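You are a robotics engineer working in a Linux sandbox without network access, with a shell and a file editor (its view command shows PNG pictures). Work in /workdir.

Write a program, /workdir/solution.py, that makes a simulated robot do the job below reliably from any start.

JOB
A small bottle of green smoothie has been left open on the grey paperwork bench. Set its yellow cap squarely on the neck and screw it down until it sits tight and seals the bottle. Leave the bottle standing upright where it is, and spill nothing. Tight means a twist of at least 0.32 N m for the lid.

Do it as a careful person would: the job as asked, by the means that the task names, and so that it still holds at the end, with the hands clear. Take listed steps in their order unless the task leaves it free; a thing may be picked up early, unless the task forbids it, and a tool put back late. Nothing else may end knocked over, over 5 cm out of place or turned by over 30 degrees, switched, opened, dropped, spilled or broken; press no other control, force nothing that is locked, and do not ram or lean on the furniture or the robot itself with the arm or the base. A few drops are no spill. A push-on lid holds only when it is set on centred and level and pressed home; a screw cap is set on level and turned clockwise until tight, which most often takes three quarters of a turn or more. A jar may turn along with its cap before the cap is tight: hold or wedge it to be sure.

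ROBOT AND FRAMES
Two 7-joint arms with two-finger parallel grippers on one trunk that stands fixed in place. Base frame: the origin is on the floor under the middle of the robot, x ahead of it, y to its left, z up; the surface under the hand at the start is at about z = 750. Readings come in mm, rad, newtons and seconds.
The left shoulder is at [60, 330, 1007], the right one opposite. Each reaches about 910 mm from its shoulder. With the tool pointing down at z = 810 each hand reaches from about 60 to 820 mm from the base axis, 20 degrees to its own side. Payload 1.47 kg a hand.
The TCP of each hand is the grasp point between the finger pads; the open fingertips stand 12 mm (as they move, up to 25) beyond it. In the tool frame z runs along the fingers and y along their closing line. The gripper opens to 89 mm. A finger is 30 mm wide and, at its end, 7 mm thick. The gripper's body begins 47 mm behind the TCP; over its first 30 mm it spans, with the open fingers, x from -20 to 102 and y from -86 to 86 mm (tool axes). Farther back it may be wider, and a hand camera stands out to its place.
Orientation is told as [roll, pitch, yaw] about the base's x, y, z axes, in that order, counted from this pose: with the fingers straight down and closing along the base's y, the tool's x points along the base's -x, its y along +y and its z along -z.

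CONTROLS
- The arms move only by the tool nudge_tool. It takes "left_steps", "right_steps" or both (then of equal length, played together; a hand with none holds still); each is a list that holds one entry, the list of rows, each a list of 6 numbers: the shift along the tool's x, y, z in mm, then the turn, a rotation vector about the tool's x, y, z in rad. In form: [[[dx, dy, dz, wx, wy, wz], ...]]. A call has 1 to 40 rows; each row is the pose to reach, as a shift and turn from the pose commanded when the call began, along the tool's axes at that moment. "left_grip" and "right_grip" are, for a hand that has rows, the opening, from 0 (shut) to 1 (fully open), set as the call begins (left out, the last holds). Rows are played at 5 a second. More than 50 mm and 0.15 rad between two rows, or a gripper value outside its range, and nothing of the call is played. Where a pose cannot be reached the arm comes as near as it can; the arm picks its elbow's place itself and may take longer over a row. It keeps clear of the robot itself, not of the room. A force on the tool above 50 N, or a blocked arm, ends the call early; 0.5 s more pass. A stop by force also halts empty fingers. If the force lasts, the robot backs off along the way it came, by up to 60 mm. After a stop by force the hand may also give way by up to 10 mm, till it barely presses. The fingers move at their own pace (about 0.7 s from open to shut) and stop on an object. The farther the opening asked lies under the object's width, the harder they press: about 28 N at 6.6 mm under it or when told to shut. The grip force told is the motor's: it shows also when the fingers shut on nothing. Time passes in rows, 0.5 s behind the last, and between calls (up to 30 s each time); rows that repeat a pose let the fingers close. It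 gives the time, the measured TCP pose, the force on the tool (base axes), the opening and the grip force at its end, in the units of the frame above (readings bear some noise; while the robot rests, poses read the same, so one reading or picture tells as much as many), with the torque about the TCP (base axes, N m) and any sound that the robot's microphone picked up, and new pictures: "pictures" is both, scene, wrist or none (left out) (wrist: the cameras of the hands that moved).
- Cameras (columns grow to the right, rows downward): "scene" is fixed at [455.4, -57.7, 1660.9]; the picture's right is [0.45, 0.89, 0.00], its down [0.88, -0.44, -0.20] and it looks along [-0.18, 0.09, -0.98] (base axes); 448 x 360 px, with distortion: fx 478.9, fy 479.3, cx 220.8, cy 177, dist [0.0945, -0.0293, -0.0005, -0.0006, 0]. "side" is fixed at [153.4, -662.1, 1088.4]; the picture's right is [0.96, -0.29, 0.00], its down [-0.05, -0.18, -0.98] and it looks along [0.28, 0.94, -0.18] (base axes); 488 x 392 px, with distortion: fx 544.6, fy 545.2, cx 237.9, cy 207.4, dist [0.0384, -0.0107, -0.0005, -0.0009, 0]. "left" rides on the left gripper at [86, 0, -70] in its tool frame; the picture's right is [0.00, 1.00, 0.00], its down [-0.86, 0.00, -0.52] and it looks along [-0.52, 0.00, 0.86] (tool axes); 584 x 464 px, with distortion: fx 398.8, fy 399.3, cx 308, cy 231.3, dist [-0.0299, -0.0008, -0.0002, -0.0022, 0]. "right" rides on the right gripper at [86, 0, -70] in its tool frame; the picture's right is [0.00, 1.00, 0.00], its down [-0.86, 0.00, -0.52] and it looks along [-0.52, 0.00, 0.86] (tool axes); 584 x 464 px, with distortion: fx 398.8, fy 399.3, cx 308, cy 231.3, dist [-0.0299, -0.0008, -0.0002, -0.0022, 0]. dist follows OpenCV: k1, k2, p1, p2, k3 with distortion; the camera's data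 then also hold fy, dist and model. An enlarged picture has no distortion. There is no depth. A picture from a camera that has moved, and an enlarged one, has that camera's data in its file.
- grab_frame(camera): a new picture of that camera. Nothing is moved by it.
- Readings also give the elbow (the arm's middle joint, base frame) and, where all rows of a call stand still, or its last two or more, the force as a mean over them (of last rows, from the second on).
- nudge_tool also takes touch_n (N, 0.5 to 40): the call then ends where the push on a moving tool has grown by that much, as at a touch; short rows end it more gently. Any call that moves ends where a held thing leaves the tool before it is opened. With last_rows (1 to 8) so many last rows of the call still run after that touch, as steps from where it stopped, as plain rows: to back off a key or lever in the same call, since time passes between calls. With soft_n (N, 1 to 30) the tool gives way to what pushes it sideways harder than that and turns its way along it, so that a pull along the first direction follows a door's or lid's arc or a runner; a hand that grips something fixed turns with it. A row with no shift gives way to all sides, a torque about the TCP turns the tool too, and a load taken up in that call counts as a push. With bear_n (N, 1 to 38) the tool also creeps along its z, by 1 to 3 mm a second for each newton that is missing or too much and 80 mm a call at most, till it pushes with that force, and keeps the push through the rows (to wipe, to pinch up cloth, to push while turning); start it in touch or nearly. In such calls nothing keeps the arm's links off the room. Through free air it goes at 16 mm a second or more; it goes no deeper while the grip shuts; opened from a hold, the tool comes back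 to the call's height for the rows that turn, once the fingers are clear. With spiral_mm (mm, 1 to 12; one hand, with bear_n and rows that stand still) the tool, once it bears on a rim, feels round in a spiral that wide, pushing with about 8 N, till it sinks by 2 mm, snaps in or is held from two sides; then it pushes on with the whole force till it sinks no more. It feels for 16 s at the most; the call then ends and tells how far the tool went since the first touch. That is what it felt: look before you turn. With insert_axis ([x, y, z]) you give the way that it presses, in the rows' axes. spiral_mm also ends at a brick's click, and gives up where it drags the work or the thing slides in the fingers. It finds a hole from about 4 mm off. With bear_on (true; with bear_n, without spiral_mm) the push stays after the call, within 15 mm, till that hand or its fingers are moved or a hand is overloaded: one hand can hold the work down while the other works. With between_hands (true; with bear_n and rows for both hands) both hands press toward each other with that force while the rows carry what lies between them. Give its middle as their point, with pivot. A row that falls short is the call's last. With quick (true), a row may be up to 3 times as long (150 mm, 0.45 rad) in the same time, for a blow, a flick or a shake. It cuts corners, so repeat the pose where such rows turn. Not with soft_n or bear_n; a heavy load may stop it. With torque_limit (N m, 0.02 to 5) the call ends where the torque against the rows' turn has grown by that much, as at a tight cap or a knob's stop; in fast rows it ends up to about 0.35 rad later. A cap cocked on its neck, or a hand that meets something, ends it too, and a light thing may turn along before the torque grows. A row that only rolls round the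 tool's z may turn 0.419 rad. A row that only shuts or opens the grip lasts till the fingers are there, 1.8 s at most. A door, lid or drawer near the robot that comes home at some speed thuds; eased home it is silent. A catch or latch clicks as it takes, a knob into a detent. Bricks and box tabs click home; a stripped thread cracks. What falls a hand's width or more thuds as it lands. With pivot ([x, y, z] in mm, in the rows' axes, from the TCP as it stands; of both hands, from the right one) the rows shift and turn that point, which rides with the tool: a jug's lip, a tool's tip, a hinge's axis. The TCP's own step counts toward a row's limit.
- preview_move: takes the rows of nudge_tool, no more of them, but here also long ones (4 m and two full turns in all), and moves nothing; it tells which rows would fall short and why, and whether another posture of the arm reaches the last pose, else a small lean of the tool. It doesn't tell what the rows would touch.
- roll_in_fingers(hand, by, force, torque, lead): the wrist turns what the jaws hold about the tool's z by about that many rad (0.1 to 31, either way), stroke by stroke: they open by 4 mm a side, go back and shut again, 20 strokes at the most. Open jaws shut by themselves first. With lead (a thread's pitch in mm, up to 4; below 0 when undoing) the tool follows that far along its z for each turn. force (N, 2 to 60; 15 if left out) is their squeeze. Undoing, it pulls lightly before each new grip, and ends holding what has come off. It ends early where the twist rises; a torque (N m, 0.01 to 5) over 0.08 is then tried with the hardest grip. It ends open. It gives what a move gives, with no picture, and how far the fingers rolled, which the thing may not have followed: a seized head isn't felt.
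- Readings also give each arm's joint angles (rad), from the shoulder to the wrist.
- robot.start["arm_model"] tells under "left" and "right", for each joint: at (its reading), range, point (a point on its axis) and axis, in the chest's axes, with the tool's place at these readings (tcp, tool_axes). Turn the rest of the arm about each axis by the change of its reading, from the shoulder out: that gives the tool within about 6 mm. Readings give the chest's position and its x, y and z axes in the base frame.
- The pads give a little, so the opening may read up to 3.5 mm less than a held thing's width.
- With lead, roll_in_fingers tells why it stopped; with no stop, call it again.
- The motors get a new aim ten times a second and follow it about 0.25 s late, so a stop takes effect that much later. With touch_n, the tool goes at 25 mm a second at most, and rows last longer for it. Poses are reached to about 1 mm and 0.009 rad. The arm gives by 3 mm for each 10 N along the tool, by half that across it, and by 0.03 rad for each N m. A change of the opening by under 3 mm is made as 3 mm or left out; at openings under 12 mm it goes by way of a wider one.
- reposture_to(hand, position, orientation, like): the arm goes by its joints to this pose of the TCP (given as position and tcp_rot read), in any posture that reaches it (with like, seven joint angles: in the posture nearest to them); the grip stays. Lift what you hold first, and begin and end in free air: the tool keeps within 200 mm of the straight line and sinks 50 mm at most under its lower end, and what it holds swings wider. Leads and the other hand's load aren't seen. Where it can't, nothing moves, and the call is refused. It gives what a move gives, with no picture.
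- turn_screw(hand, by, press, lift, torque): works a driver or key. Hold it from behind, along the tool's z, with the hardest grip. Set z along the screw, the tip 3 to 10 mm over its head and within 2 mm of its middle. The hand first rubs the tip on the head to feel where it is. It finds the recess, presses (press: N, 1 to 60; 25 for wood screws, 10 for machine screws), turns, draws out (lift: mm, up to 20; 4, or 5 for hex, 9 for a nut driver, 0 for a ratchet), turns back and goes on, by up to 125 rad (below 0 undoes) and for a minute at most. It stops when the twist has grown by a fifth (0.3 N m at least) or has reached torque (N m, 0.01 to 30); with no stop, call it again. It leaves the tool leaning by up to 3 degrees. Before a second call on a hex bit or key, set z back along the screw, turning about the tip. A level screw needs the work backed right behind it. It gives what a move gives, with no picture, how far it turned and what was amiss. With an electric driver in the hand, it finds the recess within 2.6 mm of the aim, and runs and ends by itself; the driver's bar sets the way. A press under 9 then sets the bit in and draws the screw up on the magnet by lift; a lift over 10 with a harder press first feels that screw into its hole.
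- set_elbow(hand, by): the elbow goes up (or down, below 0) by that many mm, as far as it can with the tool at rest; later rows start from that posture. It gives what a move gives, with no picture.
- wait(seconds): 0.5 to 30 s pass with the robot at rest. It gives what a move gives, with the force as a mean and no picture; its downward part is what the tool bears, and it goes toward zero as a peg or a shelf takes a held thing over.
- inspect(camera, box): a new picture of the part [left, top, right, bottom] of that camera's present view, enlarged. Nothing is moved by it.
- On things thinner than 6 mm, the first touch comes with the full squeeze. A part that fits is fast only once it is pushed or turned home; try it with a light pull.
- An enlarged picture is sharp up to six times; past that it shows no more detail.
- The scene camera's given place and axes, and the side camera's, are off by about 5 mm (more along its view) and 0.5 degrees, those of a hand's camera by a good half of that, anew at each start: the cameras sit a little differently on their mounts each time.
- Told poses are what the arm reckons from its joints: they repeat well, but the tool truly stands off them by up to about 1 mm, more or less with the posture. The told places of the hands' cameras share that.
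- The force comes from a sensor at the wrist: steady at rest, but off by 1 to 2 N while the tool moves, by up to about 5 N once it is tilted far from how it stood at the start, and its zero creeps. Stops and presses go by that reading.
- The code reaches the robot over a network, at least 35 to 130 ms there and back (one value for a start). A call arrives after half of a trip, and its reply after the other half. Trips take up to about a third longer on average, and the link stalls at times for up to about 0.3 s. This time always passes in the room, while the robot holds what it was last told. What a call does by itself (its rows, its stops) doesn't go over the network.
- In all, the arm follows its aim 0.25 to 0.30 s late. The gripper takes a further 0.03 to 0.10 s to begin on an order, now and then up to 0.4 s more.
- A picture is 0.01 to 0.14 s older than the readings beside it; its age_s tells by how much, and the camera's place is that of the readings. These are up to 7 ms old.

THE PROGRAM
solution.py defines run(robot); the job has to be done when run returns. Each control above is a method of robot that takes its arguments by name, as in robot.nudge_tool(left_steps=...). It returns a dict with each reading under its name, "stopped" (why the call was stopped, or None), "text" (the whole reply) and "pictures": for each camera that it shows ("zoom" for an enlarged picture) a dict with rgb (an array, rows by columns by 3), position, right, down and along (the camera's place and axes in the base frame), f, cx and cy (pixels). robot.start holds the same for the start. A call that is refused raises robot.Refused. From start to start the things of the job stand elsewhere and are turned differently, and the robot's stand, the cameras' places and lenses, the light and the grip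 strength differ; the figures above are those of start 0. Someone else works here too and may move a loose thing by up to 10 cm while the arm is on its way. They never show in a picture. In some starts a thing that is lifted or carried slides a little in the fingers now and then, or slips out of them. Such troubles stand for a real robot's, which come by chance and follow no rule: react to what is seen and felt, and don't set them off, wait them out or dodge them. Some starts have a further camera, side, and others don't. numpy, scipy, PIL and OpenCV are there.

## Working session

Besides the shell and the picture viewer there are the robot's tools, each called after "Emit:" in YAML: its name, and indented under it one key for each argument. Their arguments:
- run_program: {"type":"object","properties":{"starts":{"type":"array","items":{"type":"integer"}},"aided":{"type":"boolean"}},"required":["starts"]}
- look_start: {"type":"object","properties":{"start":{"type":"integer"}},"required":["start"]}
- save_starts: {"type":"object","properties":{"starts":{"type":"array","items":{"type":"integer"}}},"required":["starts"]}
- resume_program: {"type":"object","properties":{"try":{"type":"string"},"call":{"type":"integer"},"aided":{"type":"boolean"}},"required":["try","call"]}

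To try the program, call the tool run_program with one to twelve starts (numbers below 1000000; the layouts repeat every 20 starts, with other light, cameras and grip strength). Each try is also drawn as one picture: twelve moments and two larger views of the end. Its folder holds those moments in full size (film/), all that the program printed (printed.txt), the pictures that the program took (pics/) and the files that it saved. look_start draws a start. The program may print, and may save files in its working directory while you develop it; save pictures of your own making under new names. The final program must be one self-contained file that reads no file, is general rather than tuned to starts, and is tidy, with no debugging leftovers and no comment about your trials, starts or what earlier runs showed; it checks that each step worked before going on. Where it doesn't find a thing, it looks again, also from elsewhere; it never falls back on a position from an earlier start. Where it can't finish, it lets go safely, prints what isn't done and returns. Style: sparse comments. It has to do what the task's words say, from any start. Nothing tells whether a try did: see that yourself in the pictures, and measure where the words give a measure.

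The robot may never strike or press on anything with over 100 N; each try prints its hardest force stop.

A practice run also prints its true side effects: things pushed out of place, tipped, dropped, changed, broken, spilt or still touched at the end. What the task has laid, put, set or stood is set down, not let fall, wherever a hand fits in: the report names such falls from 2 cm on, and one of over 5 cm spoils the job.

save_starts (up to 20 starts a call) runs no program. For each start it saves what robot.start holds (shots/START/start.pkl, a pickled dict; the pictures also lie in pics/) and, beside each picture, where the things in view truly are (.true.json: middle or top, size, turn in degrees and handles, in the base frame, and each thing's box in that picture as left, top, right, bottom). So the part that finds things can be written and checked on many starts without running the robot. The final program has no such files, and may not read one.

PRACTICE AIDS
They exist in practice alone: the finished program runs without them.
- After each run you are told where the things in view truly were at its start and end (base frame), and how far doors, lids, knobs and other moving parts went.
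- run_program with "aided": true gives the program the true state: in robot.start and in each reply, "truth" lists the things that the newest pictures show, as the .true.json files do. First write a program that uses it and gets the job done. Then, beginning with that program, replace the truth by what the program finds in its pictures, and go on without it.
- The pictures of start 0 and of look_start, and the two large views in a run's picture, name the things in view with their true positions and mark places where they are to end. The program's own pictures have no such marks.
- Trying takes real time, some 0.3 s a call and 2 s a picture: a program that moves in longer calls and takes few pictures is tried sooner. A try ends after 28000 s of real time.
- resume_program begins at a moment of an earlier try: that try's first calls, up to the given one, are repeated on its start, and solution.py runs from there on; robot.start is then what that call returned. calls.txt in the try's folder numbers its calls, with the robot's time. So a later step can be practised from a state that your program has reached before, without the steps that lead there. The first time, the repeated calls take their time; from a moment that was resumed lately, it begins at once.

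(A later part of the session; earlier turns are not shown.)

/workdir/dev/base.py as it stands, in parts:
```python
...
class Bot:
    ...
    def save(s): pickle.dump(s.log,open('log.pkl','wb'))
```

Emit:
run_program:
  starts: [52,53,54,55,56,57,58,59,60,61]

```text
start 52: the program ran to its end; ended at 94 s after 79 calls; force stops 0; side effects: none; picture: runs/030_start52/film.png
truly, at the start (base frame, mm): smoothie bottle middle [491.0, 32.0, 824.0], turned -8.0 degrees; lid middle [490.0, -60.0, 757.0], turned 180.0 degrees; training certificate middle [675.0, 230.0, 750.0], its own corners [[574.0, 309.0, 751.0], [567.0, 161.0, 750.0], [776.0, 151.0, 750.0], [784.0, 298.0, 750.0]], 100% lying open; set of contract pages middle [675.0, 60.0, 752.0], turned -92.0 degrees; set of invoices middle [675.0, -280.0, 756.0], turned -90.0 degrees; set of invoices middle [675.0, -280.0, 752.0], turned -92.0 degrees; set of order forms middle [675.0, -110.0, 752.0], turned -88.0 degrees; training certificate middle [675.0, 395.0, 750.0], its own corners [[569.0, 466.0, 750.0], [572.0, 318.0, 750.0], [782.0, 323.0, 750.0], [778.0, 471.0, 751.0]], 100% lying open
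truly, at the end (base frame, mm): smoothie bottle middle [489.0, 30.0, 824.0], turned -9.0 degrees; lid middle [489.0, 30.0, 894.0], turned -81.0 degrees; set of contract pages middle [675.0, 60.0, 752.0], turned -92.0 degrees; training certificate middle [675.0, 230.0, 750.0], its own corners [[574.0, 309.0, 751.0], [567.0, 161.0, 750.0], [776.0, 151.0, 750.0], [784.0, 298.0, 750.0]], 100% lying open; set of order forms middle [675.0, -110.0, 752.0], turned -88.0 degrees; printing calculator zero key middle [805.0, 35.0, 785.0], slid to -0.0 (shut 0.0, open 2.0); training certificate middle [675.0, 395.0, 750.0], its own corners [[569.0, 466.0, 750.0], [572.0, 318.0, 750.0], [782.0, 323.0, 750.0], [778.0, 471.0, 751.0]], 100% lying open; set of invoices middle [675.0, -280.0, 756.0], turned -90.0 degrees; printing calculator total key middle [805.0, 10.0, 785.0], slid to -0.0 (shut 0.0, open 2.0); set of invoices middle [675.0, -280.0, 752.0], turned -92.0 degrees; printing calculator one key middle [830.0, 35.0, 785.0], slid to -0.0 (shut 0.0, open 2.0); printing calculator power switch middle [809.0, -87.0, 787.0], turned to -12.0 degrees (shut -12.0, open 12.0); printing calculator two key middle [830.0, 10.0, 785.0], slid to -0.0 (shut 0.0, open 2.0); label printer print key middle [883.0, 147.0, 838.0], slid to -0.0 (shut 0.0, open 2.0); printing calculator plus key middle [830.0, -40.0, 785.0], slid to -0.0 (shut 0.0, open 2.0); printing calculator five key middle [855.0, 10.0, 785.0], slid to -0.0 (shut 0.0, open 2.0)
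truly, parts that move: printing calculator zero key slides from 0 (shut) to 2 (open) mm: -0 at the start, -0 to -0 on the way, -0 at the end; label printer print key slides from 0 (shut) to 2 (open) mm: -0 at the start, -0 to -0 on the way, -0 at the end; printing calculator total key slides from 0 (shut) to 2 (open) mm: -0 at the start, -0 to -0 on the way, -0 at the end; printing calculator one key slides from 0 (shut) to 2 (open) mm: -0 at the start, -0 to -0 on the way, -0 at the end; printing calculator two key slides from 0 (shut) to 2 (open) mm: -0 at the start, -0 to -0 on the way, -0 at the end; printing calculator four key slides from 0 (shut) to 2 (open) mm: -0 at the start, -0 to -0 on the way, -0 at the end; printing calculator three key slides from 0 (shut) to 2 (open) mm: -0 at the start, -0 to -0 on the way, -0 at the end; printing calculator five key slides from 0 (shut) to 2 (open) mm: -0 at the start, -0 to -0 on the way, -0 at the end
The cap is screwed tight at 0.49 N m.

start 53: the program ran to its end; ended at 93 s after 77 calls; force stops 0; side effects: none; picture: runs/030_start53/film.png
truly, at the start (base frame, mm): smoothie bottle middle [299.0, 86.0, 824.0], turned 130.0 degrees; lid middle [390.0, -60.0, 757.0], turned 180.0 degrees; set of order forms middle [575.0, -110.0, 752.0], turned -88.0 degrees; set of invoices middle [575.0, -280.0, 756.0], turned -90.0 degrees; set of invoices middle [575.0, -280.0, 752.0], turned -92.0 degrees; training certificate middle [575.0, 230.0, 750.0], its own corners [[474.0, 309.0, 751.0], [467.0, 161.0, 750.0], [676.0, 151.0, 750.0], [684.0, 299.0, 750.0]], 100% lying open; set of contract pages middle [575.0, 60.0, 752.0], turned -92.0 degrees; printing calculator power switch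 middle [709.0, -87.0, 787.0], turned to -12.0 degrees (shut -12.0, open 12.0); training certificate middle [575.0, 395.0, 750.0], its own corners [[469.0, 466.0, 750.0], [472.0, 318.0, 750.0], [682.0, 323.0, 750.0], [678.0, 471.0, 751.0]], 100% lying open; printing calculator total key middle [705.0, 10.0, 785.0], slid to -0.0 (shut 0.0, open 2.0); printing calculator plus key middle [730.0, -40.0, 785.0], slid to -0.0 (shut 0.0, open 2.0); printing calculator three key middle [730.0, -15.0, 785.0], slid to -0.0 (shut 0.0, open 2.0); printing calculator zero key middle [705.0, 35.0, 785.0], slid to -0.0 (shut 0.0, open 2.0); printing calculator two key middle [730.0, 10.0, 785.0], slid to -0.0 (shut 0.0, open 2.0); printing calculator times key middle [755.0, -40.0, 785.0], slid to -0.0 (shut 0.0, open 2.0); printing calculator six key middle [755.0, -15.0, 785.0], slid to -0.0 (shut 0.0, open 2.0)
truly, at the end (base frame, mm): smoothie bottle middle [299.0, 86.0, 824.0], turned 130.0 degrees; lid middle [299.0, 86.0, 894.0], turned -80.0 degrees; training certificate middle [575.0, 230.0, 750.0], its own corners [[474.0, 309.0, 751.0], [467.0, 161.0, 750.0], [676.0, 151.0, 750.0], [684.0, 299.0, 750.0]], 100% lying open; set of contract pages middle [575.0, 60.0, 752.0], turned -92.0 degrees; training certificate middle [575.0, 395.0, 750.0], its own corners [[469.0, 466.0, 750.0], [472.0, 318.0, 750.0], [682.0, 323.0, 750.0], [678.0, 471.0, 751.0]], 100% lying open; set of order forms middle [575.0, -110.0, 752.0], turned -88.0 degrees
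truly, parts that move: printing calculator power switch turns from -12 (shut) to 12 (open) degrees: -12 at the start, -12 to -12 on the way, -12 at the end; printing calculator total key slides from 0 (shut) to 2 (open) mm: -0 at the start, -0 to -0 on the way, -0 at the end; printing calculator plus key slides from 0 (shut) to 2 (open) mm: -0 at the start, -0 to -0 on the way, -0 at the end; printing calculator three key slides from 0 (shut) to 2 (open) mm: -0 at the start, -0 to -0 on the way, -0 at the end; printing calculator zero key slides from 0 (shut) to 2 (open) mm: -0 at the start, -0 to -0 on the way, -0 at the end; printing calculator two key slides from 0 (shut) to 2 (open) mm: -0 at the start, -0 to -0 on the way, -0 at the end; printing calculator times key slides from 0 (shut) to 2 (open) mm: -0 at the start, -0 to -0 on the way, -0 at the end; printing calculator six key slides from 0 (shut) to 2 (open) mm: -0 at the start, -0 to -0 on the way, -0 at the end
The cap is screwed tight at 0.48 N m.

start 54: the program ran to its end; ended at 96 s after 79 calls; force stops 0; side effects: none; picture: runs/030_start54/film.png
truly, at the start (base frame, mm): smoothie bottle middle [381.0, 17.0, 824.0], turned -46.0 degrees; lid middle [390.0, -60.0, 757.0], turned -180.0 degrees; set of order forms middle [575.0, -110.0, 752.0], turned -88.0 degrees; set of invoices middle [575.0, -280.0, 756.0], turned -90.0 degrees; set of invoices middle [575.0, -280.0, 752.0], turned -92.0 degrees; training certificate middle [575.0, 230.0, 750.0], its own corners [[474.0, 309.0, 751.0], [467.0, 161.0, 750.0], [676.0, 151.0, 750.0], [683.0, 299.0, 750.0]], 100% lying open; set of contract pages middle [575.0, 60.0, 752.0], turned -92.0 degrees
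truly, at the end (base frame, mm): smoothie bottle middle [381.0, 17.0, 824.0], turned -46.0 degrees; lid middle [381.0, 17.0, 894.0], turned -80.0 degrees; set of contract pages middle [575.0, 60.0, 752.0], turned -92.0 degrees; training certificate middle [575.0, 230.0, 750.0], its own corners [[474.0, 309.0, 751.0], [467.0, 161.0, 750.0], [676.0, 151.0, 750.0], [683.0, 299.0, 750.0]], 100% lying open; set of order forms middle [575.0, -110.0, 752.0], turned -88.0 degrees; printing calculator zero key middle [705.0, 35.0, 785.0], slid to -0.0 (shut 0.0, open 2.0); printing calculator total key middle [705.0, 10.0, 785.0], slid to -0.0 (shut 0.0, open 2.0); printing calculator one key middle [730.0, 35.0, 785.0], slid to -0.0 (shut 0.0, open 2.0); set of invoices middle [575.0, -280.0, 756.0], turned -90.0 degrees; set of invoices middle [575.0, -280.0, 752.0], turned -92.0 degrees; printing calculator two key middle [730.0, 10.0, 785.0], slid to -0.0 (shut 0.0, open 2.0); training certificate middle [575.0, 395.0, 750.0], its own corners [[468.0, 467.0, 750.0], [472.0, 319.0, 750.0], [682.0, 323.0, 750.0], [678.0, 471.0, 751.0]], 100% lying open; printing calculator three key middle [730.0, -15.0, 785.0], slid to -0.0 (shut 0.0, open 2.0); printing calculator four key middle [755.0, 35.0, 785.0], slid to -0.0 (shut 0.0, open 2.0); printing calculator plus key middle [730.0, -40.0, 785.0], slid to -0.0 (shut 0.0, open 2.0); printing calculator five key middle [755.0, 10.0, 785.0], slid to -0.0 (shut 0.0, open 2.0)
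truly, parts that move: printing calculator zero key slides from 0 (shut) to 2 (open) mm: -0 at the start, -0 to -0 on the way, -0 at the end; label printer print key slides from 0 (shut) to 2 (open) mm: -0 at the start, -0 to -0 on the way, -0 at the end; printing calculator total key slides from 0 (shut) to 2 (open) mm: -0 at the start, -0 to -0 on the way, -0 at the end; printing calculator one key slides from 0 (shut) to 2 (open) mm: -0 at the start, -0 to -0 on the way, -0 at the end; printing calculator two key slides from 0 (shut) to 2 (open) mm: -0 at the start, -0 to -0 on the way, -0 at the end; printing calculator four key slides from 0 (shut) to 2 (open) mm: -0 at the start, -0 to -0 on the way, -0 at the end; printing calculator three key slides from 0 (shut) to 2 (open) mm: -0 at the start, -0 to -0 on the way, -0 at the end; printing calculator five key slides from 0 (shut) to 2 (open) mm: -0 at the start, -0 to -0 on the way, -0 at the end
The cap is screwed tight at 0.48 N m.

start 55: the program ran to its end; ended at 96 s after 80 calls; force stops 0; side effects: none; picture: runs/030_start55/film.png
truly, at the start (base frame, mm): smoothie bottle middle [381.0, 35.0, 824.0], turned 156.0 degrees; lid middle [440.0, -60.0, 757.0], turned 180.0 degrees; set of contract pages middle [625.0, 60.0, 752.0], turned -92.0 degrees; training certificate middle [625.0, 230.0, 750.0], its own corners [[524.0, 309.0, 751.0], [517.0, 161.0, 750.0], [726.0, 151.0, 750.0], [734.0, 298.0, 750.0]], 100% lying open
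truly, at the end (base frame, mm): smoothie bottle middle [382.0, 34.0, 824.0], turned 157.0 degrees; lid middle [382.0, 34.0, 894.0], turned -84.0 degrees; set of contract pages middle [625.0, 60.0, 752.0], turned -92.0 degrees; training certificate middle [625.0, 230.0, 750.0], its own corners [[524.0, 309.0, 751.0], [517.0, 161.0, 750.0], [726.0, 151.0, 750.0], [734.0, 298.0, 750.0]], 100% lying open; set of order forms middle [625.0, -110.0, 752.0], turned -88.0 degrees; training certificate middle [625.0, 395.0, 750.0], its own corners [[519.0, 466.0, 750.0], [522.0, 318.0, 750.0], [732.0, 323.0, 750.0], [728.0, 471.0, 751.0]], 100% lying open; printing calculator zero key middle [755.0, 35.0, 785.0], slid to -0.0 (shut 0.0, open 2.0); printing calculator total key middle [755.0, 10.0, 785.0], slid to -0.0 (shut 0.0, open 2.0); set of invoices middle [625.0, -280.0, 756.0], turned -90.0 degrees; set of invoices middle [625.0, -280.0, 752.0], turned -92.0 degrees; printing calculator one key middle [780.0, 35.0, 785.0], slid to -0.0 (shut 0.0, open 2.0); printing calculator two key middle [780.0, 10.0, 785.0], slid to -0.0 (shut 0.0, open 2.0); label printer print key middle [833.0, 147.0, 838.0], slid to -0.0 (shut 0.0, open 2.0); printing calculator three key middle [780.0, -15.0, 785.0], slid to -0.0 (shut 0.0, open 2.0); printing calculator four key middle [805.0, 35.0, 785.0], slid to -0.0 (shut 0.0, open 2.0)
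truly, parts that move: printing calculator zero key slides from 0 (shut) to 2 (open) mm: -0 at the start, -0 to -0 on the way, -0 at the end; printing calculator total key slides from 0 (shut) to 2 (open) mm: -0 at the start, -0 to -0 on the way, -0 at the end; label printer print key slides from 0 (shut) to 2 (open) mm: -0 at the start, -0 to -0 on the way, -0 at the end; printing calculator one key slides from 0 (shut) to 2 (open) mm: -0 at the start, -0 to -0 on the way, -0 at the end; printing calculator two key slides from 0 (shut) to 2 (open) mm: -0 at the start, -0 to -0 on the way, -0 at the end; printing calculator four key slides from 0 (shut) to 2 (open) mm: -0 at the start, -0 to -0 on the way, -0 at the end; printing calculator three key slides from 0 (shut) to 2 (open) mm: -0 at the start, -0 to -0 on the way, -0 at the end; printing calculator five key slides from 0 (shut) to 2 (open) mm: -0 at the start, -0 to -0 on the way, -0 at the end
The cap is screwed tight at 0.58 N m.

start 56: the program ran to its end; ended at 224 s after 162 calls; force stops 0; side effects: none; picture: runs/030_start56/film.png
truly, at the start (base frame, mm): smoothie bottle middle [386.0, 184.0, 824.0], turned 46.0 degrees; lid middle [490.0, -10.0, 757.0], turned -180.0 degrees; set of order forms middle [675.0, -60.0, 752.0], turned -88.0 degrees; set of invoices middle [675.0, -230.0, 756.0], turned -90.0 degrees; set of invoices middle [675.0, -230.0, 752.0], turned -92.0 degrees; set of contract pages middle [675.0, 110.0, 752.0], turned -92.0 degrees; printing calculator power switch middle [809.0, -37.0, 787.0], turned to -12.0 degrees (shut -12.0, open 12.0); training certificate middle [675.0, 445.0, 750.0], its own corners [[568.0, 517.0, 750.0], [572.0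, 369.0, 750.0], [782.0, 373.0, 750.0], [778.0, 521.0, 751.0]], 100% lying open; printing calculator total key middle [805.0, 60.0, 785.0], slid to -0.0 (shut 0.0, open 2.0); printing calculator plus key middle [830.0, 10.0, 785.0], slid to -0.0 (shut 0.0, open 2.0); printing calculator zero key middle [805.0, 85.0, 785.0], slid to -0.0 (shut 0.0, open 2.0); printing calculator three key middle [830.0, 35.0, 785.0], slid to -0.0 (shut 0.0, open 2.0); printing calculator two key middle [830.0, 60.0, 785.0], slid to -0.0 (shut 0.0, open 2.0); printing calculator times key middle [855.0, 10.0, 785.0], slid to -0.0 (shut 0.0, open 2.0); training certificate middle [675.0, 280.0, 750.0], its own corners [[574.0, 359.0, 751.0], [567.0, 211.0, 750.0], [776.0, 201.0, 750.0], [783.0, 349.0, 750.0]], 100% lying open; pencil middle [672.0, 590.0, 753.0], turned -179.0 degrees
truly, at the end (base frame, mm): smoothie bottle middle [387.0, 183.0, 824.0], turned 47.0 degrees; lid middle [387.0, 183.0, 894.0], turned -73.0 degrees; training certificate middle [675.0, 280.0, 750.0], its own corners [[574.0, 359.0, 751.0], [567.0, 211.0, 750.0], [776.0, 201.0, 750.0], [783.0, 349.0, 750.0]], 100% lying open; set of contract pages middle [675.0, 110.0, 752.0], turned -92.0 degrees; set of order forms middle [675.0, -60.0, 752.0], turned -88.0 degrees
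truly, parts that move: printing calculator power switch turns from -12 (shut) to 12 (open) degrees: -12 at the start, -12 to -12 on the way, -12 at the end; printing calculator total key slides from 0 (shut) to 2 (open) mm: -0 at the start, -0 to -0 on the way, -0 at the end; printing calculator plus key slides from 0 (shut) to 2 (open) mm: -0 at the start, -0 to -0 on the way, -0 at the end; printing calculator zero key slides from 0 (shut) to 2 (open) mm: -0 at the start, -0 to -0 on the way, -0 at the end; printing calculator three key slides from 0 (shut) to 2 (open) mm: -0 at the start, -0 to -0 on the way, -0 at the end; printing calculator two key slides from 0 (shut) to 2 (open) mm: -0 at the start, -0 to -0 on the way, -0 at the end; printing calculator times key slides from 0 (shut) to 2 (open) mm: -0 at the start, -0 to -0 on the way, -0 at the end; printing calculator one key slides from 0 (shut) to 2 (open) mm: -0 at the start, -0 to -0 on the way, -0 at the end
Setback: the cap sits badly in the fingers.
The cap is screwed tight at 0.50 N m.

start 57: the program ran to its end; ended at 94 s after 77 calls; force stops 0; side effects: none; picture: runs/030_start57/film.png
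truly, at the start (base frame, mm): smoothie bottle middle [459.0, 131.0, 824.0], turned -74.0 degrees; lid middle [440.0, -60.0, 757.0], turned 180.0 degrees; set of order forms middle [625.0, -110.0, 752.0], turned -88.0 degrees; training certificate middle [625.0, 230.0, 750.0], its own corners [[524.0, 309.0, 751.0], [517.0, 161.0, 750.0], [726.0, 151.0, 750.0], [734.0, 298.0, 750.0]], 100% lying open; set of invoices middle [625.0, -280.0, 756.0], turned -90.0 degrees; set of invoices middle [625.0, -280.0, 752.0], turned -92.0 degrees; set of contract pages middle [625.0, 60.0, 752.0], turned -92.0 degrees; training certificate middle [625.0, 395.0, 750.0], its own corners [[519.0, 466.0, 750.0], [522.0, 318.0, 750.0], [732.0, 323.0, 750.0], [728.0, 471.0, 751.0]], 100% lying open; printing calculator power switch middle [759.0, -87.0, 787.0], turned to -12.0 degrees (shut -12.0, open 12.0); printing calculator total key middle [755.0, 10.0, 785.0], slid to -0.0 (shut 0.0, open 2.0); printing calculator plus key middle [780.0, -40.0, 785.0], slid to -0.0 (shut 0.0, open 2.0); printing calculator zero key middle [755.0, 35.0, 785.0], slid to -0.0 (shut 0.0, open 2.0); printing calculator three key middle [780.0, -15.0, 785.0], slid to -0.0 (shut 0.0, open 2.0); printing calculator two key middle [780.0, 10.0, 785.0], slid to -0.0 (shut 0.0, open 2.0); printing calculator times key middle [805.0, -40.0, 785.0], slid to -0.0 (shut 0.0, open 2.0)
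truly, at the end (base frame, mm): smoothie bottle middle [459.0, 131.0, 824.0], turned -74.0 degrees; lid middle [459.0, 131.0, 894.0], turned -81.0 degrees; training certificate middle [625.0, 230.0, 750.0], its own corners [[524.0, 309.0, 751.0], [517.0, 161.0, 750.0], [726.0, 151.0, 750.0], [734.0, 298.0, 750.0]], 100% lying open; training certificate middle [625.0, 395.0, 750.0], its own corners [[519.0, 466.0, 750.0], [522.0, 318.0, 750.0], [732.0, 323.0, 750.0], [728.0, 471.0, 751.0]], 100% lying open; set of contract pages middle [625.0, 60.0, 752.0], turned -92.0 degrees; set of order forms middle [625.0, -110.0, 752.0], turned -88.0 degrees; printing calculator total key middle [755.0, 10.0, 785.0], slid to -0.0 (shut 0.0, open 2.0); printing calculator zero key middle [755.0, 35.0, 785.0], slid to -0.0 (shut 0.0, open 2.0); label printer print key middle [833.0, 147.0, 838.0], slid to -0.0 (shut 0.0, open 2.0); pencil middle [622.0, 540.0, 753.0], turned -179.0 degrees; printing calculator power switch middle [759.0, -87.0, 787.0], turned to -12.0 degrees (shut -12.0, open 12.0); printing calculator two key middle [780.0, 10.0, 785.0], slid to -0.0 (shut 0.0, open 2.0); printing calculator three key middle [780.0, -15.0, 785.0], slid to -0.0 (shut 0.0, open 2.0); printing calculator one key middle [780.0, 35.0, 785.0], slid to -0.0 (shut 0.0, open 2.0); printing calculator plus key middle [780.0, -40.0, 785.0], slid to -0.0 (shut 0.0, open 2.0); pencil middle [622.0, 570.0, 753.0], turned 178.0 degrees
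truly, parts that move: printing calculator power switch turns from -12 (shut) to 12 (open) degrees: -12 at the start, -12 to -12 on the way, -12 at the end; printing calculator total key slides from 0 (shut) to 2 (open) mm: -0 at the start, -0 to -0 on the way, -0 at the end; printing calculator plus key slides from 0 (shut) to 2 (open) mm: -0 at the start, -0 to -0 on the way, -0 at the end; printing calculator zero key slides from 0 (shut) to 2 (open) mm: -0 at the start, -0 to -0 on the way, -0 at the end; printing calculator three key slides from 0 (shut) to 2 (open) mm: -0 at the start, -0 to -0 on the way, -0 at the end; printing calculator two key slides from 0 (shut) to 2 (open) mm: -0 at the start, -0 to -0 on the way, -0 at the end; printing calculator times key slides from 0 (shut) to 2 (open) mm: -0 at the start, -0 to -0 on the way, -0 at the end; label printer print key slides from 0 (shut) to 2 (open) mm: -0 at the start, -0 to -0 on the way, -0 at the end
The cap is screwed tight at 0.48 N m.

start 58: the program ran to its end; ended at 98 s after 77 calls; force stops 0; side effects: none; picture: runs/030_start58/film.png
truly, at the start (base frame, mm): smoothie bottle middle [497.0, 119.0, 824.0], turned 23.0 degrees; training certificate middle [675.0, 280.0, 750.0], its own corners [[574.0, 359.0, 751.0], [567.0, 211.0, 750.0], [776.0, 201.0, 750.0], [784.0, 348.0, 750.0]], 100% lying open; lid middle [490.0, -10.0, 757.0], turned 180.0 degrees; training certificate middle [675.0, 445.0, 750.0], its own corners [[569.0, 516.0, 750.0], [572.0, 368.0, 750.0], [782.0, 373.0, 750.0], [778.0, 521.0, 751.0]], 100% lying open; set of contract pages middle [675.0, 110.0, 752.0], turned -92.0 degrees
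truly, at the end (base frame, mm): smoothie bottle middle [497.0, 119.0, 824.0], turned 23.0 degrees; lid middle [497.0, 119.0, 894.0], turned -85.0 degrees; training certificate middle [675.0, 280.0, 750.0], its own corners [[574.0, 359.0, 751.0], [567.0, 211.0, 750.0], [776.0, 201.0, 750.0], [784.0, 348.0, 750.0]], 100% lying open; set of contract pages middle [675.0, 110.0, 752.0], turned -92.0 degrees; set of order forms middle [675.0, -60.0, 752.0], turned -88.0 degrees; training certificate middle [675.0, 445.0, 750.0], its own corners [[569.0, 516.0, 750.0], [572.0, 368.0, 750.0], [782.0, 373.0, 750.0], [778.0, 521.0, 751.0]], 100% lying open; printing calculator zero key middle [805.0, 85.0, 785.0], slid to -0.0 (shut 0.0, open 2.0); printing calculator total key middle [805.0, 60.0, 785.0], slid to -0.0 (shut 0.0, open 2.0); printing calculator power switch middle [809.0, -37.0, 787.0], turned to -12.0 degrees (shut -12.0, open 12.0); set of invoices middle [675.0, -230.0, 756.0], turned -90.0 degrees; set of invoices middle [675.0, -230.0, 752.0], turned -92.0 degrees; printing calculator one key middle [830.0, 85.0, 785.0], slid to -0.0 (shut 0.0, open 2.0); printing calculator plus key middle [830.0, 10.0, 785.0], slid to -0.0 (shut 0.0, open 2.0); printing calculator two key middle [830.0, 60.0, 785.0], slid to -0.0 (shut 0.0, open 2.0); printing calculator three key middle [830.0, 35.0, 785.0], slid to -0.0 (shut 0.0, open 2.0); printing calculator four key middle [855.0, 85.0, 785.0], slid to -0.0 (shut 0.0, open 2.0)
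truly, parts that move: label printer print key slides from 0 (shut) to 2 (open) mm: -0 at the start, -0 to -0 on the way, -0 at the end; printing calculator zero key slides from 0 (shut) to 2 (open) mm: -0 at the start, -0 to -0 on the way, -0 at the end; printing calculator total key slides from 0 (shut) to 2 (open) mm: -0 at the start, -0 to -0 on the way, -0 at the end; printing calculator one key slides from 0 (shut) to 2 (open) mm: -0 at the start, -0 to -0 on the way, -0 at the end; printing calculator two key slides from 0 (shut) to 2 (open) mm: -0 at the start, -0 to -0 on the way, -0 at the end; printing calculator four key slides from 0 (shut) to 2 (open) mm: -0 at the start, -0 to -0 on the way, -0 at the end; printing calculator three key slides from 0 (shut) to 2 (open) mm: -0 at the start, -0 to -0 on the way, -0 at the end; printing calculator five key slides from 0 (shut) to 2 (open) mm: -0 at the start, -0 to -0 on the way, -0 at the end
The cap is screwed tight at 0.48 N m.

start 59: the program ran to its end; ended at 97 s after 78 calls; force stops 0; side effects: none; picture: runs/030_start59/film.png
truly, at the start (base frame, mm): smoothie bottle middle [341.0, 61.0, 824.0], turned 101.0 degrees; lid middle [440.0, -110.0, 757.0], turned 180.0 degrees; set of order forms middle [625.0, -160.0, 752.0], turned -88.0 degrees; training certificate middle [625.0, 180.0, 750.0], its own corners [[524.0, 259.0, 751.0], [517.0, 111.0, 750.0], [726.0, 101.0, 750.0], [734.0, 248.0, 750.0]], 100% lying open; set of invoices middle [625.0, -330.0, 756.0], turned -90.0 degrees; set of invoices middle [625.0, -330.0, 752.0], turned -92.0 degrees; training certificate middle [625.0, 345.0, 750.0], its own corners [[519.0, 416.0, 750.0], [522.0, 268.0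, 750.0], [732.0, 273.0, 750.0], [728.0, 421.0, 751.0]], 100% lying open; set of contract pages middle [625.0, 10.0, 752.0], turned -92.0 degrees; printing calculator power switch middle [759.0, -137.0, 787.0], turned to -12.0 degrees (shut -12.0, open 12.0)
truly, at the end (base frame, mm): smoothie bottle middle [341.0, 61.0, 824.0], turned 101.0 degrees; lid middle [341.0, 61.0, 894.0], turned -84.0 degrees; training certificate middle [625.0, 180.0, 750.0], its own corners [[524.0, 259.0, 751.0], [517.0, 111.0, 750.0], [726.0, 101.0, 750.0], [734.0, 248.0, 750.0]], 100% lying open; set of contract pages middle [625.0, 10.0, 752.0], turned -92.0 degrees; training certificate middle [625.0, 345.0, 750.0], its own corners [[519.0, 416.0, 750.0], [522.0, 268.0, 750.0], [732.0, 273.0, 750.0], [728.0, 421.0, 751.0]], 100% lying open; set of order forms middle [625.0, -160.0, 752.0], turned -88.0 degrees
truly, parts that move: printing calculator power switch turns from -12 (shut) to 12 (open) degrees: -12 at the start, -12 to -12 on the way, -12 at the end; printing calculator zero key slides from 0 (shut) to 2 (open) mm: -0 at the start, -0 to -0 on the way, -0 at the end; printing calculator total key slides from 0 (shut) to 2 (open) mm: -0 at the start, -0 to -0 on the way, -0 at the end; label printer print key slides from 0 (shut) to 2 (open) mm: -0 at the start, -0 to -0 on the way, -0 at the end; printing calculator one key slides from 0 (shut) to 2 (open) mm: -0 at the start, -0 to -0 on the way, -0 at the end; printing calculator two key slides from 0 (shut) to 2 (open) mm: -0 at the start, -0 to -0 on the way, -0 at the end
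The cap is screwed tight at 0.57 N m.

start 60: the program ran to its end; ended at 103 s after 79 calls; force stops 0; side effects: none; picture: runs/030_start60/film.png
truly, at the start (base frame, mm): smoothie bottle middle [485.0, 32.0, 824.0], turned -87.0 degrees; lid middle [440.0, -60.0, 757.0], turned 180.0 degrees; set of order forms middle [625.0, -110.0, 752.0], turned -88.0 degrees; set of invoices middle [625.0, -280.0, 756.0], turned -90.0 degrees; set of invoices middle [625.0, -280.0, 752.0], turned -92.0 degrees; set of contract pages middle [625.0, 60.0, 752.0], turned -92.0 degrees; printing calculator power switch middle [759.0, -87.0, 787.0], turned to -12.0 degrees (shut -12.0, open 12.0)
truly, at the end (base frame, mm): smoothie bottle middle [487.0, 32.0, 824.0], turned -85.0 degrees; lid middle [487.0, 32.0, 894.0], turned -84.0 degrees; set of contract pages middle [625.0, 60.0, 752.0], turned -92.0 degrees; training certificate middle [625.0, 230.0, 750.0], its own corners [[524.0, 309.0, 751.0], [517.0, 161.0, 750.0], [726.0, 151.0, 750.0], [734.0, 298.0, 750.0]], 100% lying open; set of order forms middle [625.0, -110.0, 752.0], turned -88.0 degrees; printing calculator zero key middle [755.0, 35.0, 785.0], slid to -0.0 (shut 0.0, open 2.0); printing calculator total key middle [755.0, 10.0, 785.0], slid to -0.0 (shut 0.0, open 2.0); printing calculator one key middle [780.0, 35.0, 785.0], slid to -0.0 (shut 0.0, open 2.0); label printer print key middle [833.0, 147.0, 838.0], slid to -0.0 (shut 0.0, open 2.0); training certificate middle [625.0, 395.0, 750.0], its own corners [[519.0, 466.0, 750.0], [522.0, 318.0, 750.0], [732.0, 323.0, 750.0], [728.0, 471.0, 751.0]], 100% lying open; set of invoices middle [625.0, -280.0, 756.0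], turned -90.0 degrees; printing calculator power switch middle [759.0, -87.0, 787.0], turned to -12.0 degrees (shut -12.0, open 12.0); set of invoices middle [625.0, -280.0, 752.0], turned -92.0 degrees; printing calculator two key middle [780.0, 10.0, 785.0], slid to -0.0 (shut 0.0, open 2.0); printing calculator three key middle [780.0, -15.0, 785.0], slid to -0.0 (shut 0.0, open 2.0); printing calculator four key middle [805.0, 35.0, 785.0], slid to -0.0 (shut 0.0, open 2.0)
truly, parts that move: printing calculator power switch turns from -12 (shut) to 12 (open) degrees: -12 at the start, -12 to -12 on the way, -12 at the end; printing calculator zero key slides from 0 (shut) to 2 (open) mm: -0 at the start, -0 to -0 on the way, -0 at the end; label printer print key slides from 0 (shut) to 2 (open) mm: -0 at the start, -0 to -0 on the way, -0 at the end; printing calculator total key slides from 0 (shut) to 2 (open) mm: -0 at the start, -0 to -0 on the way, -0 at the end; printing calculator one key slides from 0 (shut) to 2 (open) mm: -0 at the start, -0 to -0 on the way, -0 at the end; printing calculator two key slides from 0 (shut) to 2 (open) mm: -0 at the start, -0 to -0 on the way, -0 at the end; printing calculator four key slides from 0 (shut) to 2 (open) mm: -0 at the start, -0 to -0 on the way, -0 at the end; printing calculator three key slides from 0 (shut) to 2 (open) mm: -0 at the start, -0 to -0 on the way, -0 at the end
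The cap is screwed tight at 0.57 N m.

start 61: the program ran to its end; ended at 100 s after 79 calls; force stops 0; side effects: none; picture: runs/030_start61/film.png
truly, at the start (base frame, mm): smoothie bottle middle [442.0, 24.0, 824.0], turned 112.0 degrees; lid middle [440.0, -60.0, 757.0], turned -180.0 degrees
truly, at the end (base frame, mm): smoothie bottle middle [441.0, 24.0, 824.0], turned 111.0 degrees; lid middle [441.0, 24.0, 894.0], turned -80.0 degrees; set of contract pages middle [625.0, 60.0, 752.0], turned -92.0 degrees; training certificate middle [625.0, 230.0, 750.0], its own corners [[524.0, 309.0, 751.0], [517.0, 161.0, 750.0], [726.0, 151.0, 750.0], [733.0, 299.0, 750.0]], 100% lying open; set of order forms middle [625.0, -110.0, 752.0], turned -88.0 degrees; printing calculator zero key middle [755.0, 35.0, 785.0], slid to -0.0 (shut 0.0, open 2.0); printing calculator total key middle [755.0, 10.0, 785.0], slid to -0.0 (shut 0.0, open 2.0); set of invoices middle [625.0, -280.0, 756.0], turned -90.0 degrees; set of invoices middle [625.0, -280.0, 752.0], turned -92.0 degrees; training certificate middle [625.0, 395.0, 750.0], its own corners [[518.0, 467.0, 750.0], [522.0, 319.0, 750.0], [732.0, 323.0, 750.0], [728.0, 471.0, 751.0]], 100% lying open; printing calculator one key middle [780.0, 35.0, 785.0], slid to -0.0 (shut 0.0, open 2.0); printing calculator two key middle [780.0, 10.0, 785.0], slid to -0.0 (shut 0.0, open 2.0); printing calculator power switch middle [759.0, -87.0, 787.0], turned to -12.0 degrees (shut -12.0, open 12.0); printing calculator three key middle [780.0, -15.0, 785.0], slid to -0.0 (shut 0.0, open 2.0); printing calculator four key middle [805.0, 35.0, 785.0], slid to -0.0 (shut 0.0, open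 2.0); printing calculator plus key middle [780.0, -40.0, 785.0], slid to -0.0 (shut 0.0, open 2.0)
truly, parts that move: printing calculator zero key slides from 0 (shut) to 2 (open) mm: -0 at the start, -0 to -0 on the way, -0 at the end; label printer print key slides from 0 (shut) to 2 (open) mm: -0 at the start, -0 to -0 on the way, -0 at the end; printing calculator total key slides from 0 (shut) to 2 (open) mm: -0 at the start, -0 to -0 on the way, -0 at the end; printing calculator one key slides from 0 (shut) to 2 (open) mm: -0 at the start, -0 to -0 on the way, -0 at the end; printing calculator two key slides from 0 (shut) to 2 (open) mm: -0 at the start, -0 to -0 on the way, -0 at the end; printing calculator four key slides from 0 (shut) to 2 (open) mm: -0 at the start, -0 to -0 on the way, -0 at the end; printing calculator three key slides from 0 (shut) to 2 (open) mm: -0 at the start, -0 to -0 on the way, -0 at the end; printing calculator five key slides from 0 (shut) to 2 (open) mm: -0 at the start, -0 to -0 on the way, -0 at the end
The cap is screwed tight at 0.48 N m.
```

```bash
cd /workdir; cmp solution.py dev/final_b.py && echo same; ls runs | tail -15; cat runs/030_start56/printed.txt; ls runs/030_start56 runs/030_start56/pics; cut -c1-170 runs/030_start56/calls.txt | head -90
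```

```text
same
029_start1
029_start2
029_start3
029_start48
029_start7
030_start52
030_start53
030_start54
030_start55
030_start56
030_start57
030_start58
030_start59
030_start60
030_start61
Setback: the cap sits badly in the fingers.
The cap is screwed tight at 0.50 N m.
runs/030_start56:
calls.txt
film
film.png
pics
printed.txt
solution.py

runs/030_start56/pics:
000_left.json
000_left.png
000_right.json
000_right.png
000_scene.json
000_scene.png
000_side.json
000_side.png
003_left.json
003_left.png
005_left.json
005_left.png
007_left.json
007_left.png
009_left.json
009_left.png
012_left.json
012_left.png
016_left.json
016_left.png
021_right.json
021_right.png
023_right.json
023_right.png
026_right.json
026_right.png
028_right.json
028_right.png
033_right.json
033_right.png
035_right.json
035_right.png
038_right.json
038_right.png
044_right.json
044_right.png
046_right.json
046_right.png
051_right.json
051_right.png
053_right.json
053_right.png
056_right.json
056_right.png
064_right.json
064_right.png
067_right.json
067_right.png
071_right.json
071_right.png
074_right.json
074_right.png
076_right.json
076_right.png
085_right.json
085_right.png
087_right.json
087_right.png
090_right.json
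090_right.png
094_right.json
094_right.png
097_right.json
097_right.png
103_right.json
103_right.png
105_right.json
105_right.png
110_right.json
110_right.png
113_right.json
113_right.png
119_right.json
119_right.png
121_right.json
121_right.png
129_right.json
129_right.png
131_right.json
131_right.png
135_right.json
135_right.png
138_right.json
138_right.png
140_right.json
140_right.png
146_right.json
146_right.png
148_right.json
148_right.png
150_right.json
150_right.png
154_right.json
154_right.png
159_right.json
159_right.png
189_right.json
189_right.png
1 6.9 s reposture_to
2 7.0 s grab_frame
3 8.8 s nudge_tool
4 8.9 s grab_frame
5 10.0 s nudge_tool
6 10.1 s grab_frame
7 11.2 s nudge_tool
8 11.3 s grab_frame
9 13.1 s nudge_tool
10 13.2 s grab_frame
11 14.1 s nudge_tool
12 15.5 s nudge_tool
13 16.9 s nudge_tool
14 17.0 s grab_frame
15 19.6 s nudge_tool
16 21.2 s nudge_tool
17 22.0 s nudge_tool
18 22.1 s grab_frame
19 24.1 s nudge_tool
20 24.2 s grab_frame
21 26.3 s nudge_tool
22 26.4 s grab_frame
23 28.6 s nudge_tool
24 28.6 s grab_frame
25 29.6 s nudge_tool
26 29.8 s preview_move
27 32.1 s nudge_tool
28 32.2 s grab_frame
29 36.9 s nudge_tool
30 37.0 s grab_frame
31 39.6 s nudge_tool
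32 39.7 s grab_frame
33 41.6 s nudge_tool
34 43.3 s nudge_tool
35 45.1 s nudge_tool
36 45.9 s nudge_tool
37 46.0 s grab_frame
38 48.2 s nudge_tool
39 48.2 s grab_frame
40 49.3 s nudge_tool
41 51.5 s nudge_tool
42 53.8 s nudge_tool
43 53.9 s grab_frame
44 55.6 s nudge_tool
45 55.7 s grab_frame
46 61.2 s nudge_tool
47 61.3 s grab_frame
48 62.8 s nudge_tool
49 63.8 s nudge_tool
50 65.0 s nudge_tool
51 66.6 s nudge_tool
52 67.5 s nudge_tool
53 69.8 s nudge_tool
54 69.9 s grab_frame
55 72.6 s nudge_tool
56 72.7 s grab_frame
57 73.8 s nudge_tool
58 74.0 s preview_move
59 76.2 s nudge_tool
60 76.3 s grab_frame
61 81.0 s nudge_tool
62 81.1 s grab_frame
63 84.0 s nudge_tool
64 84.0 s grab_frame
65 86.0 s nudge_tool
66 87.7 s nudge_tool
67 89.5 s nudge_tool
68 90.3 s nudge_tool
69 91.1 s nudge_tool
70 92.0 s nudge_tool
71 92.1 s grab_frame
72 93.9 s nudge_tool
73 94.0 s grab_frame
74 99.2 s nudge_tool
75 99.2 s grab_frame
76 100.9 s nudge_tool
77 102.1 s nudge_tool
78 104.2 s nudge_tool
79 104.3 s grab_frame
80 106.2 s nudge_tool
81 106.3 s grab_frame
82 108.0 s nudge_tool
83 110.0 s nudge_tool
84 111.0 s nudge_tool
85 114.0 s nudge_tool
86 114.1 s grab_frame
87 117.8 s nudge_tool
88 117.9 s grab_frame
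89 119.5 s nudge_tool
90 120.5 s nudge_tool
```

View /workdir/runs/030_start56/film.png

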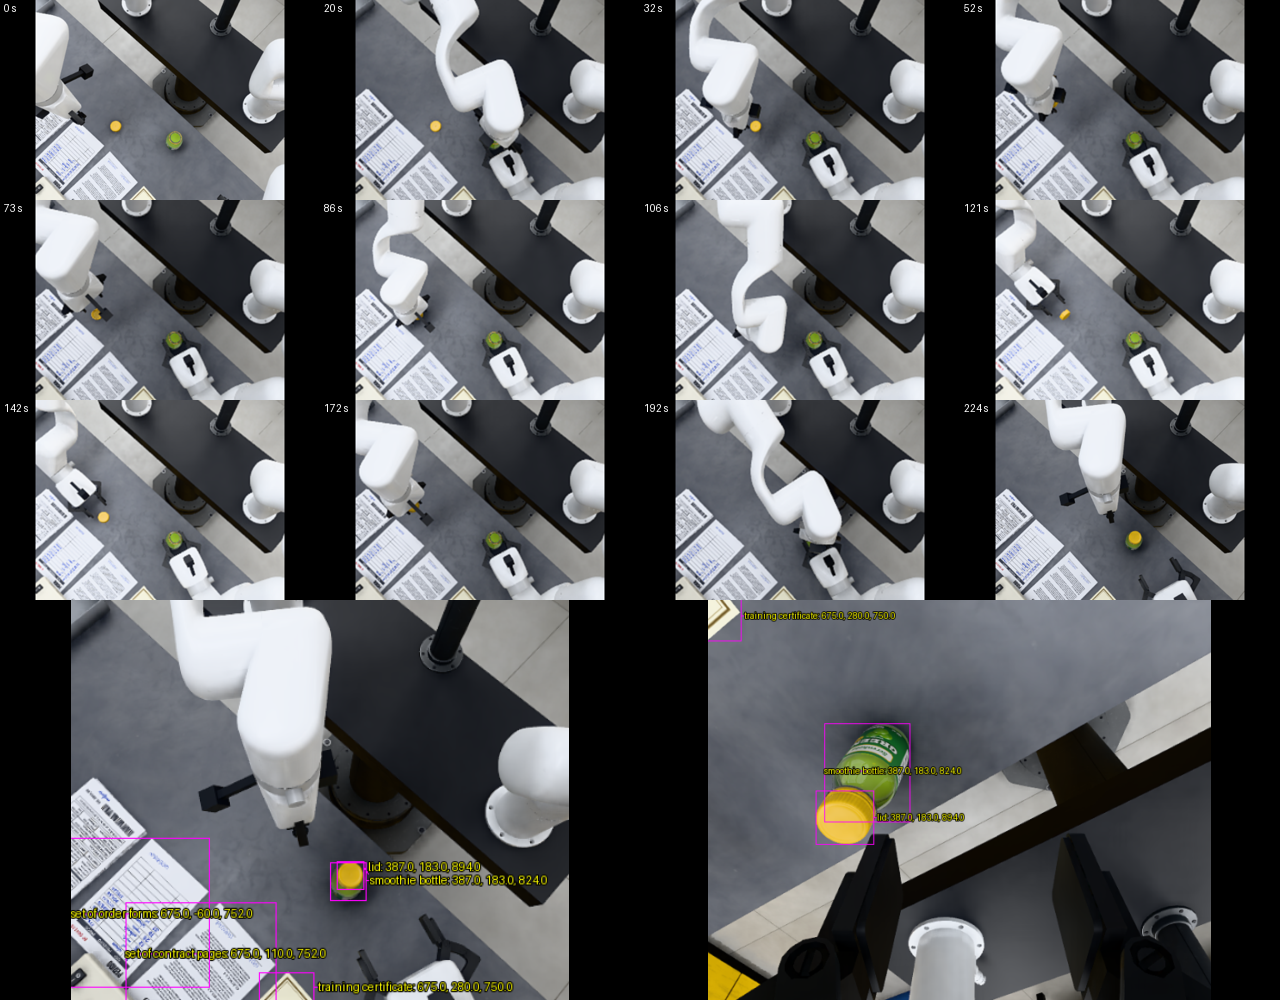

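```bash
cd /workdir; python3 - <<'E'
from PIL import Image, ImageDraw
import glob,os
fs=sorted(glob.glob('runs/030_start56/pics/*_right.png'))[1:]
W,H=234,186
cols=6
rows=(len(fs)+cols-1)//cols
im=Image.new('RGB',(W*cols,H*rows))
for i,f in enumerate(fs):
    t=Image.open(f).convert('RGB').resize((W,H))
    ImageDraw.Draw(t).text((4,4),os.path.basename(f)[:3],fill=(255,0,0))
    im.paste(t,((i%cols)*W,(i//cols)*H))
im.save('dev/m56.png');print(im.size)
E
sed -n 90,170p runs/030_start56/calls.txt | tr '\n' ';'
```

```text
(1404, 1302)
90 120.5 s nudge_tool;91 125.0 s nudge_tool;92 125.1 s grab_frame;93 127.1 s nudge_tool;94 127.1 s grab_frame;95 128.7 s nudge_tool;96 130.3 s nudge_tool;97 131.3 s nudge_tool;98 134.3 s nudge_tool;99 134.4 s grab_frame;100 138.8 s nudge_tool;101 138.9 s grab_frame;102 140.5 s nudge_tool;103 141.7 s nudge_tool;104 144.3 s nudge_tool;105 147.1 s nudge_tool;106 151.3 s nudge_tool;107 151.4 s grab_frame;108 153.8 s nudge_tool;109 153.8 s grab_frame;110 155.6 s nudge_tool;111 155.8 s preview_move;112 158.0 s nudge_tool;113 158.1 s grab_frame;114 162.8 s nudge_tool;115 162.9 s grab_frame;116 165.7 s nudge_tool;117 165.8 s grab_frame;118 167.7 s nudge_tool;119 169.1 s nudge_tool;120 170.9 s nudge_tool;121 171.8 s nudge_tool;122 171.8 s grab_frame;123 174.2 s nudge_tool;124 174.3 s grab_frame;125 175.7 s nudge_tool;126 175.8 s grab_frame;127 176.8 s nudge_tool;128 177.6 s nudge_tool;129 180.1 s nudge_tool;130 180.1 s grab_frame;131 181.8 s nudge_tool;132 182.6 s nudge_tool;133 184.6 s nudge_tool;134 184.7 s grab_frame;135 185.9 s nudge_tool;136 187.3 s nudge_tool;137 188.9 s nudge_tool;138 190.3 s nudge_tool;139 191.8 s nudge_tool;140 193.2 s nudge_tool;141 194.6 s nudge_tool;142 196.0 s nudge_tool;143 197.4 s nudge_tool;144 198.9 s nudge_tool;145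 200.3 s nudge_tool;146 201.7 s nudge_tool;147 203.1 s nudge_tool;148 204.5 s nudge_tool;149 205.9 s nudge_tool;150 207.3 s nudge_tool;151 208.8 s nudge_tool;152 210.2 s nudge_tool;153 211.6 s nudge_tool;154 213.0 s nudge_tool;155 214.9 s nudge_tool;156 215.9 s nudge_tool;157 216.7 s nudge_tool;158 218.3 s nudge_tool;159 220.1 s nudge_tool;160 221.8 s nudge_tool;161 221.8 s grab_frame;162 223.8 s nudge_tool;
```

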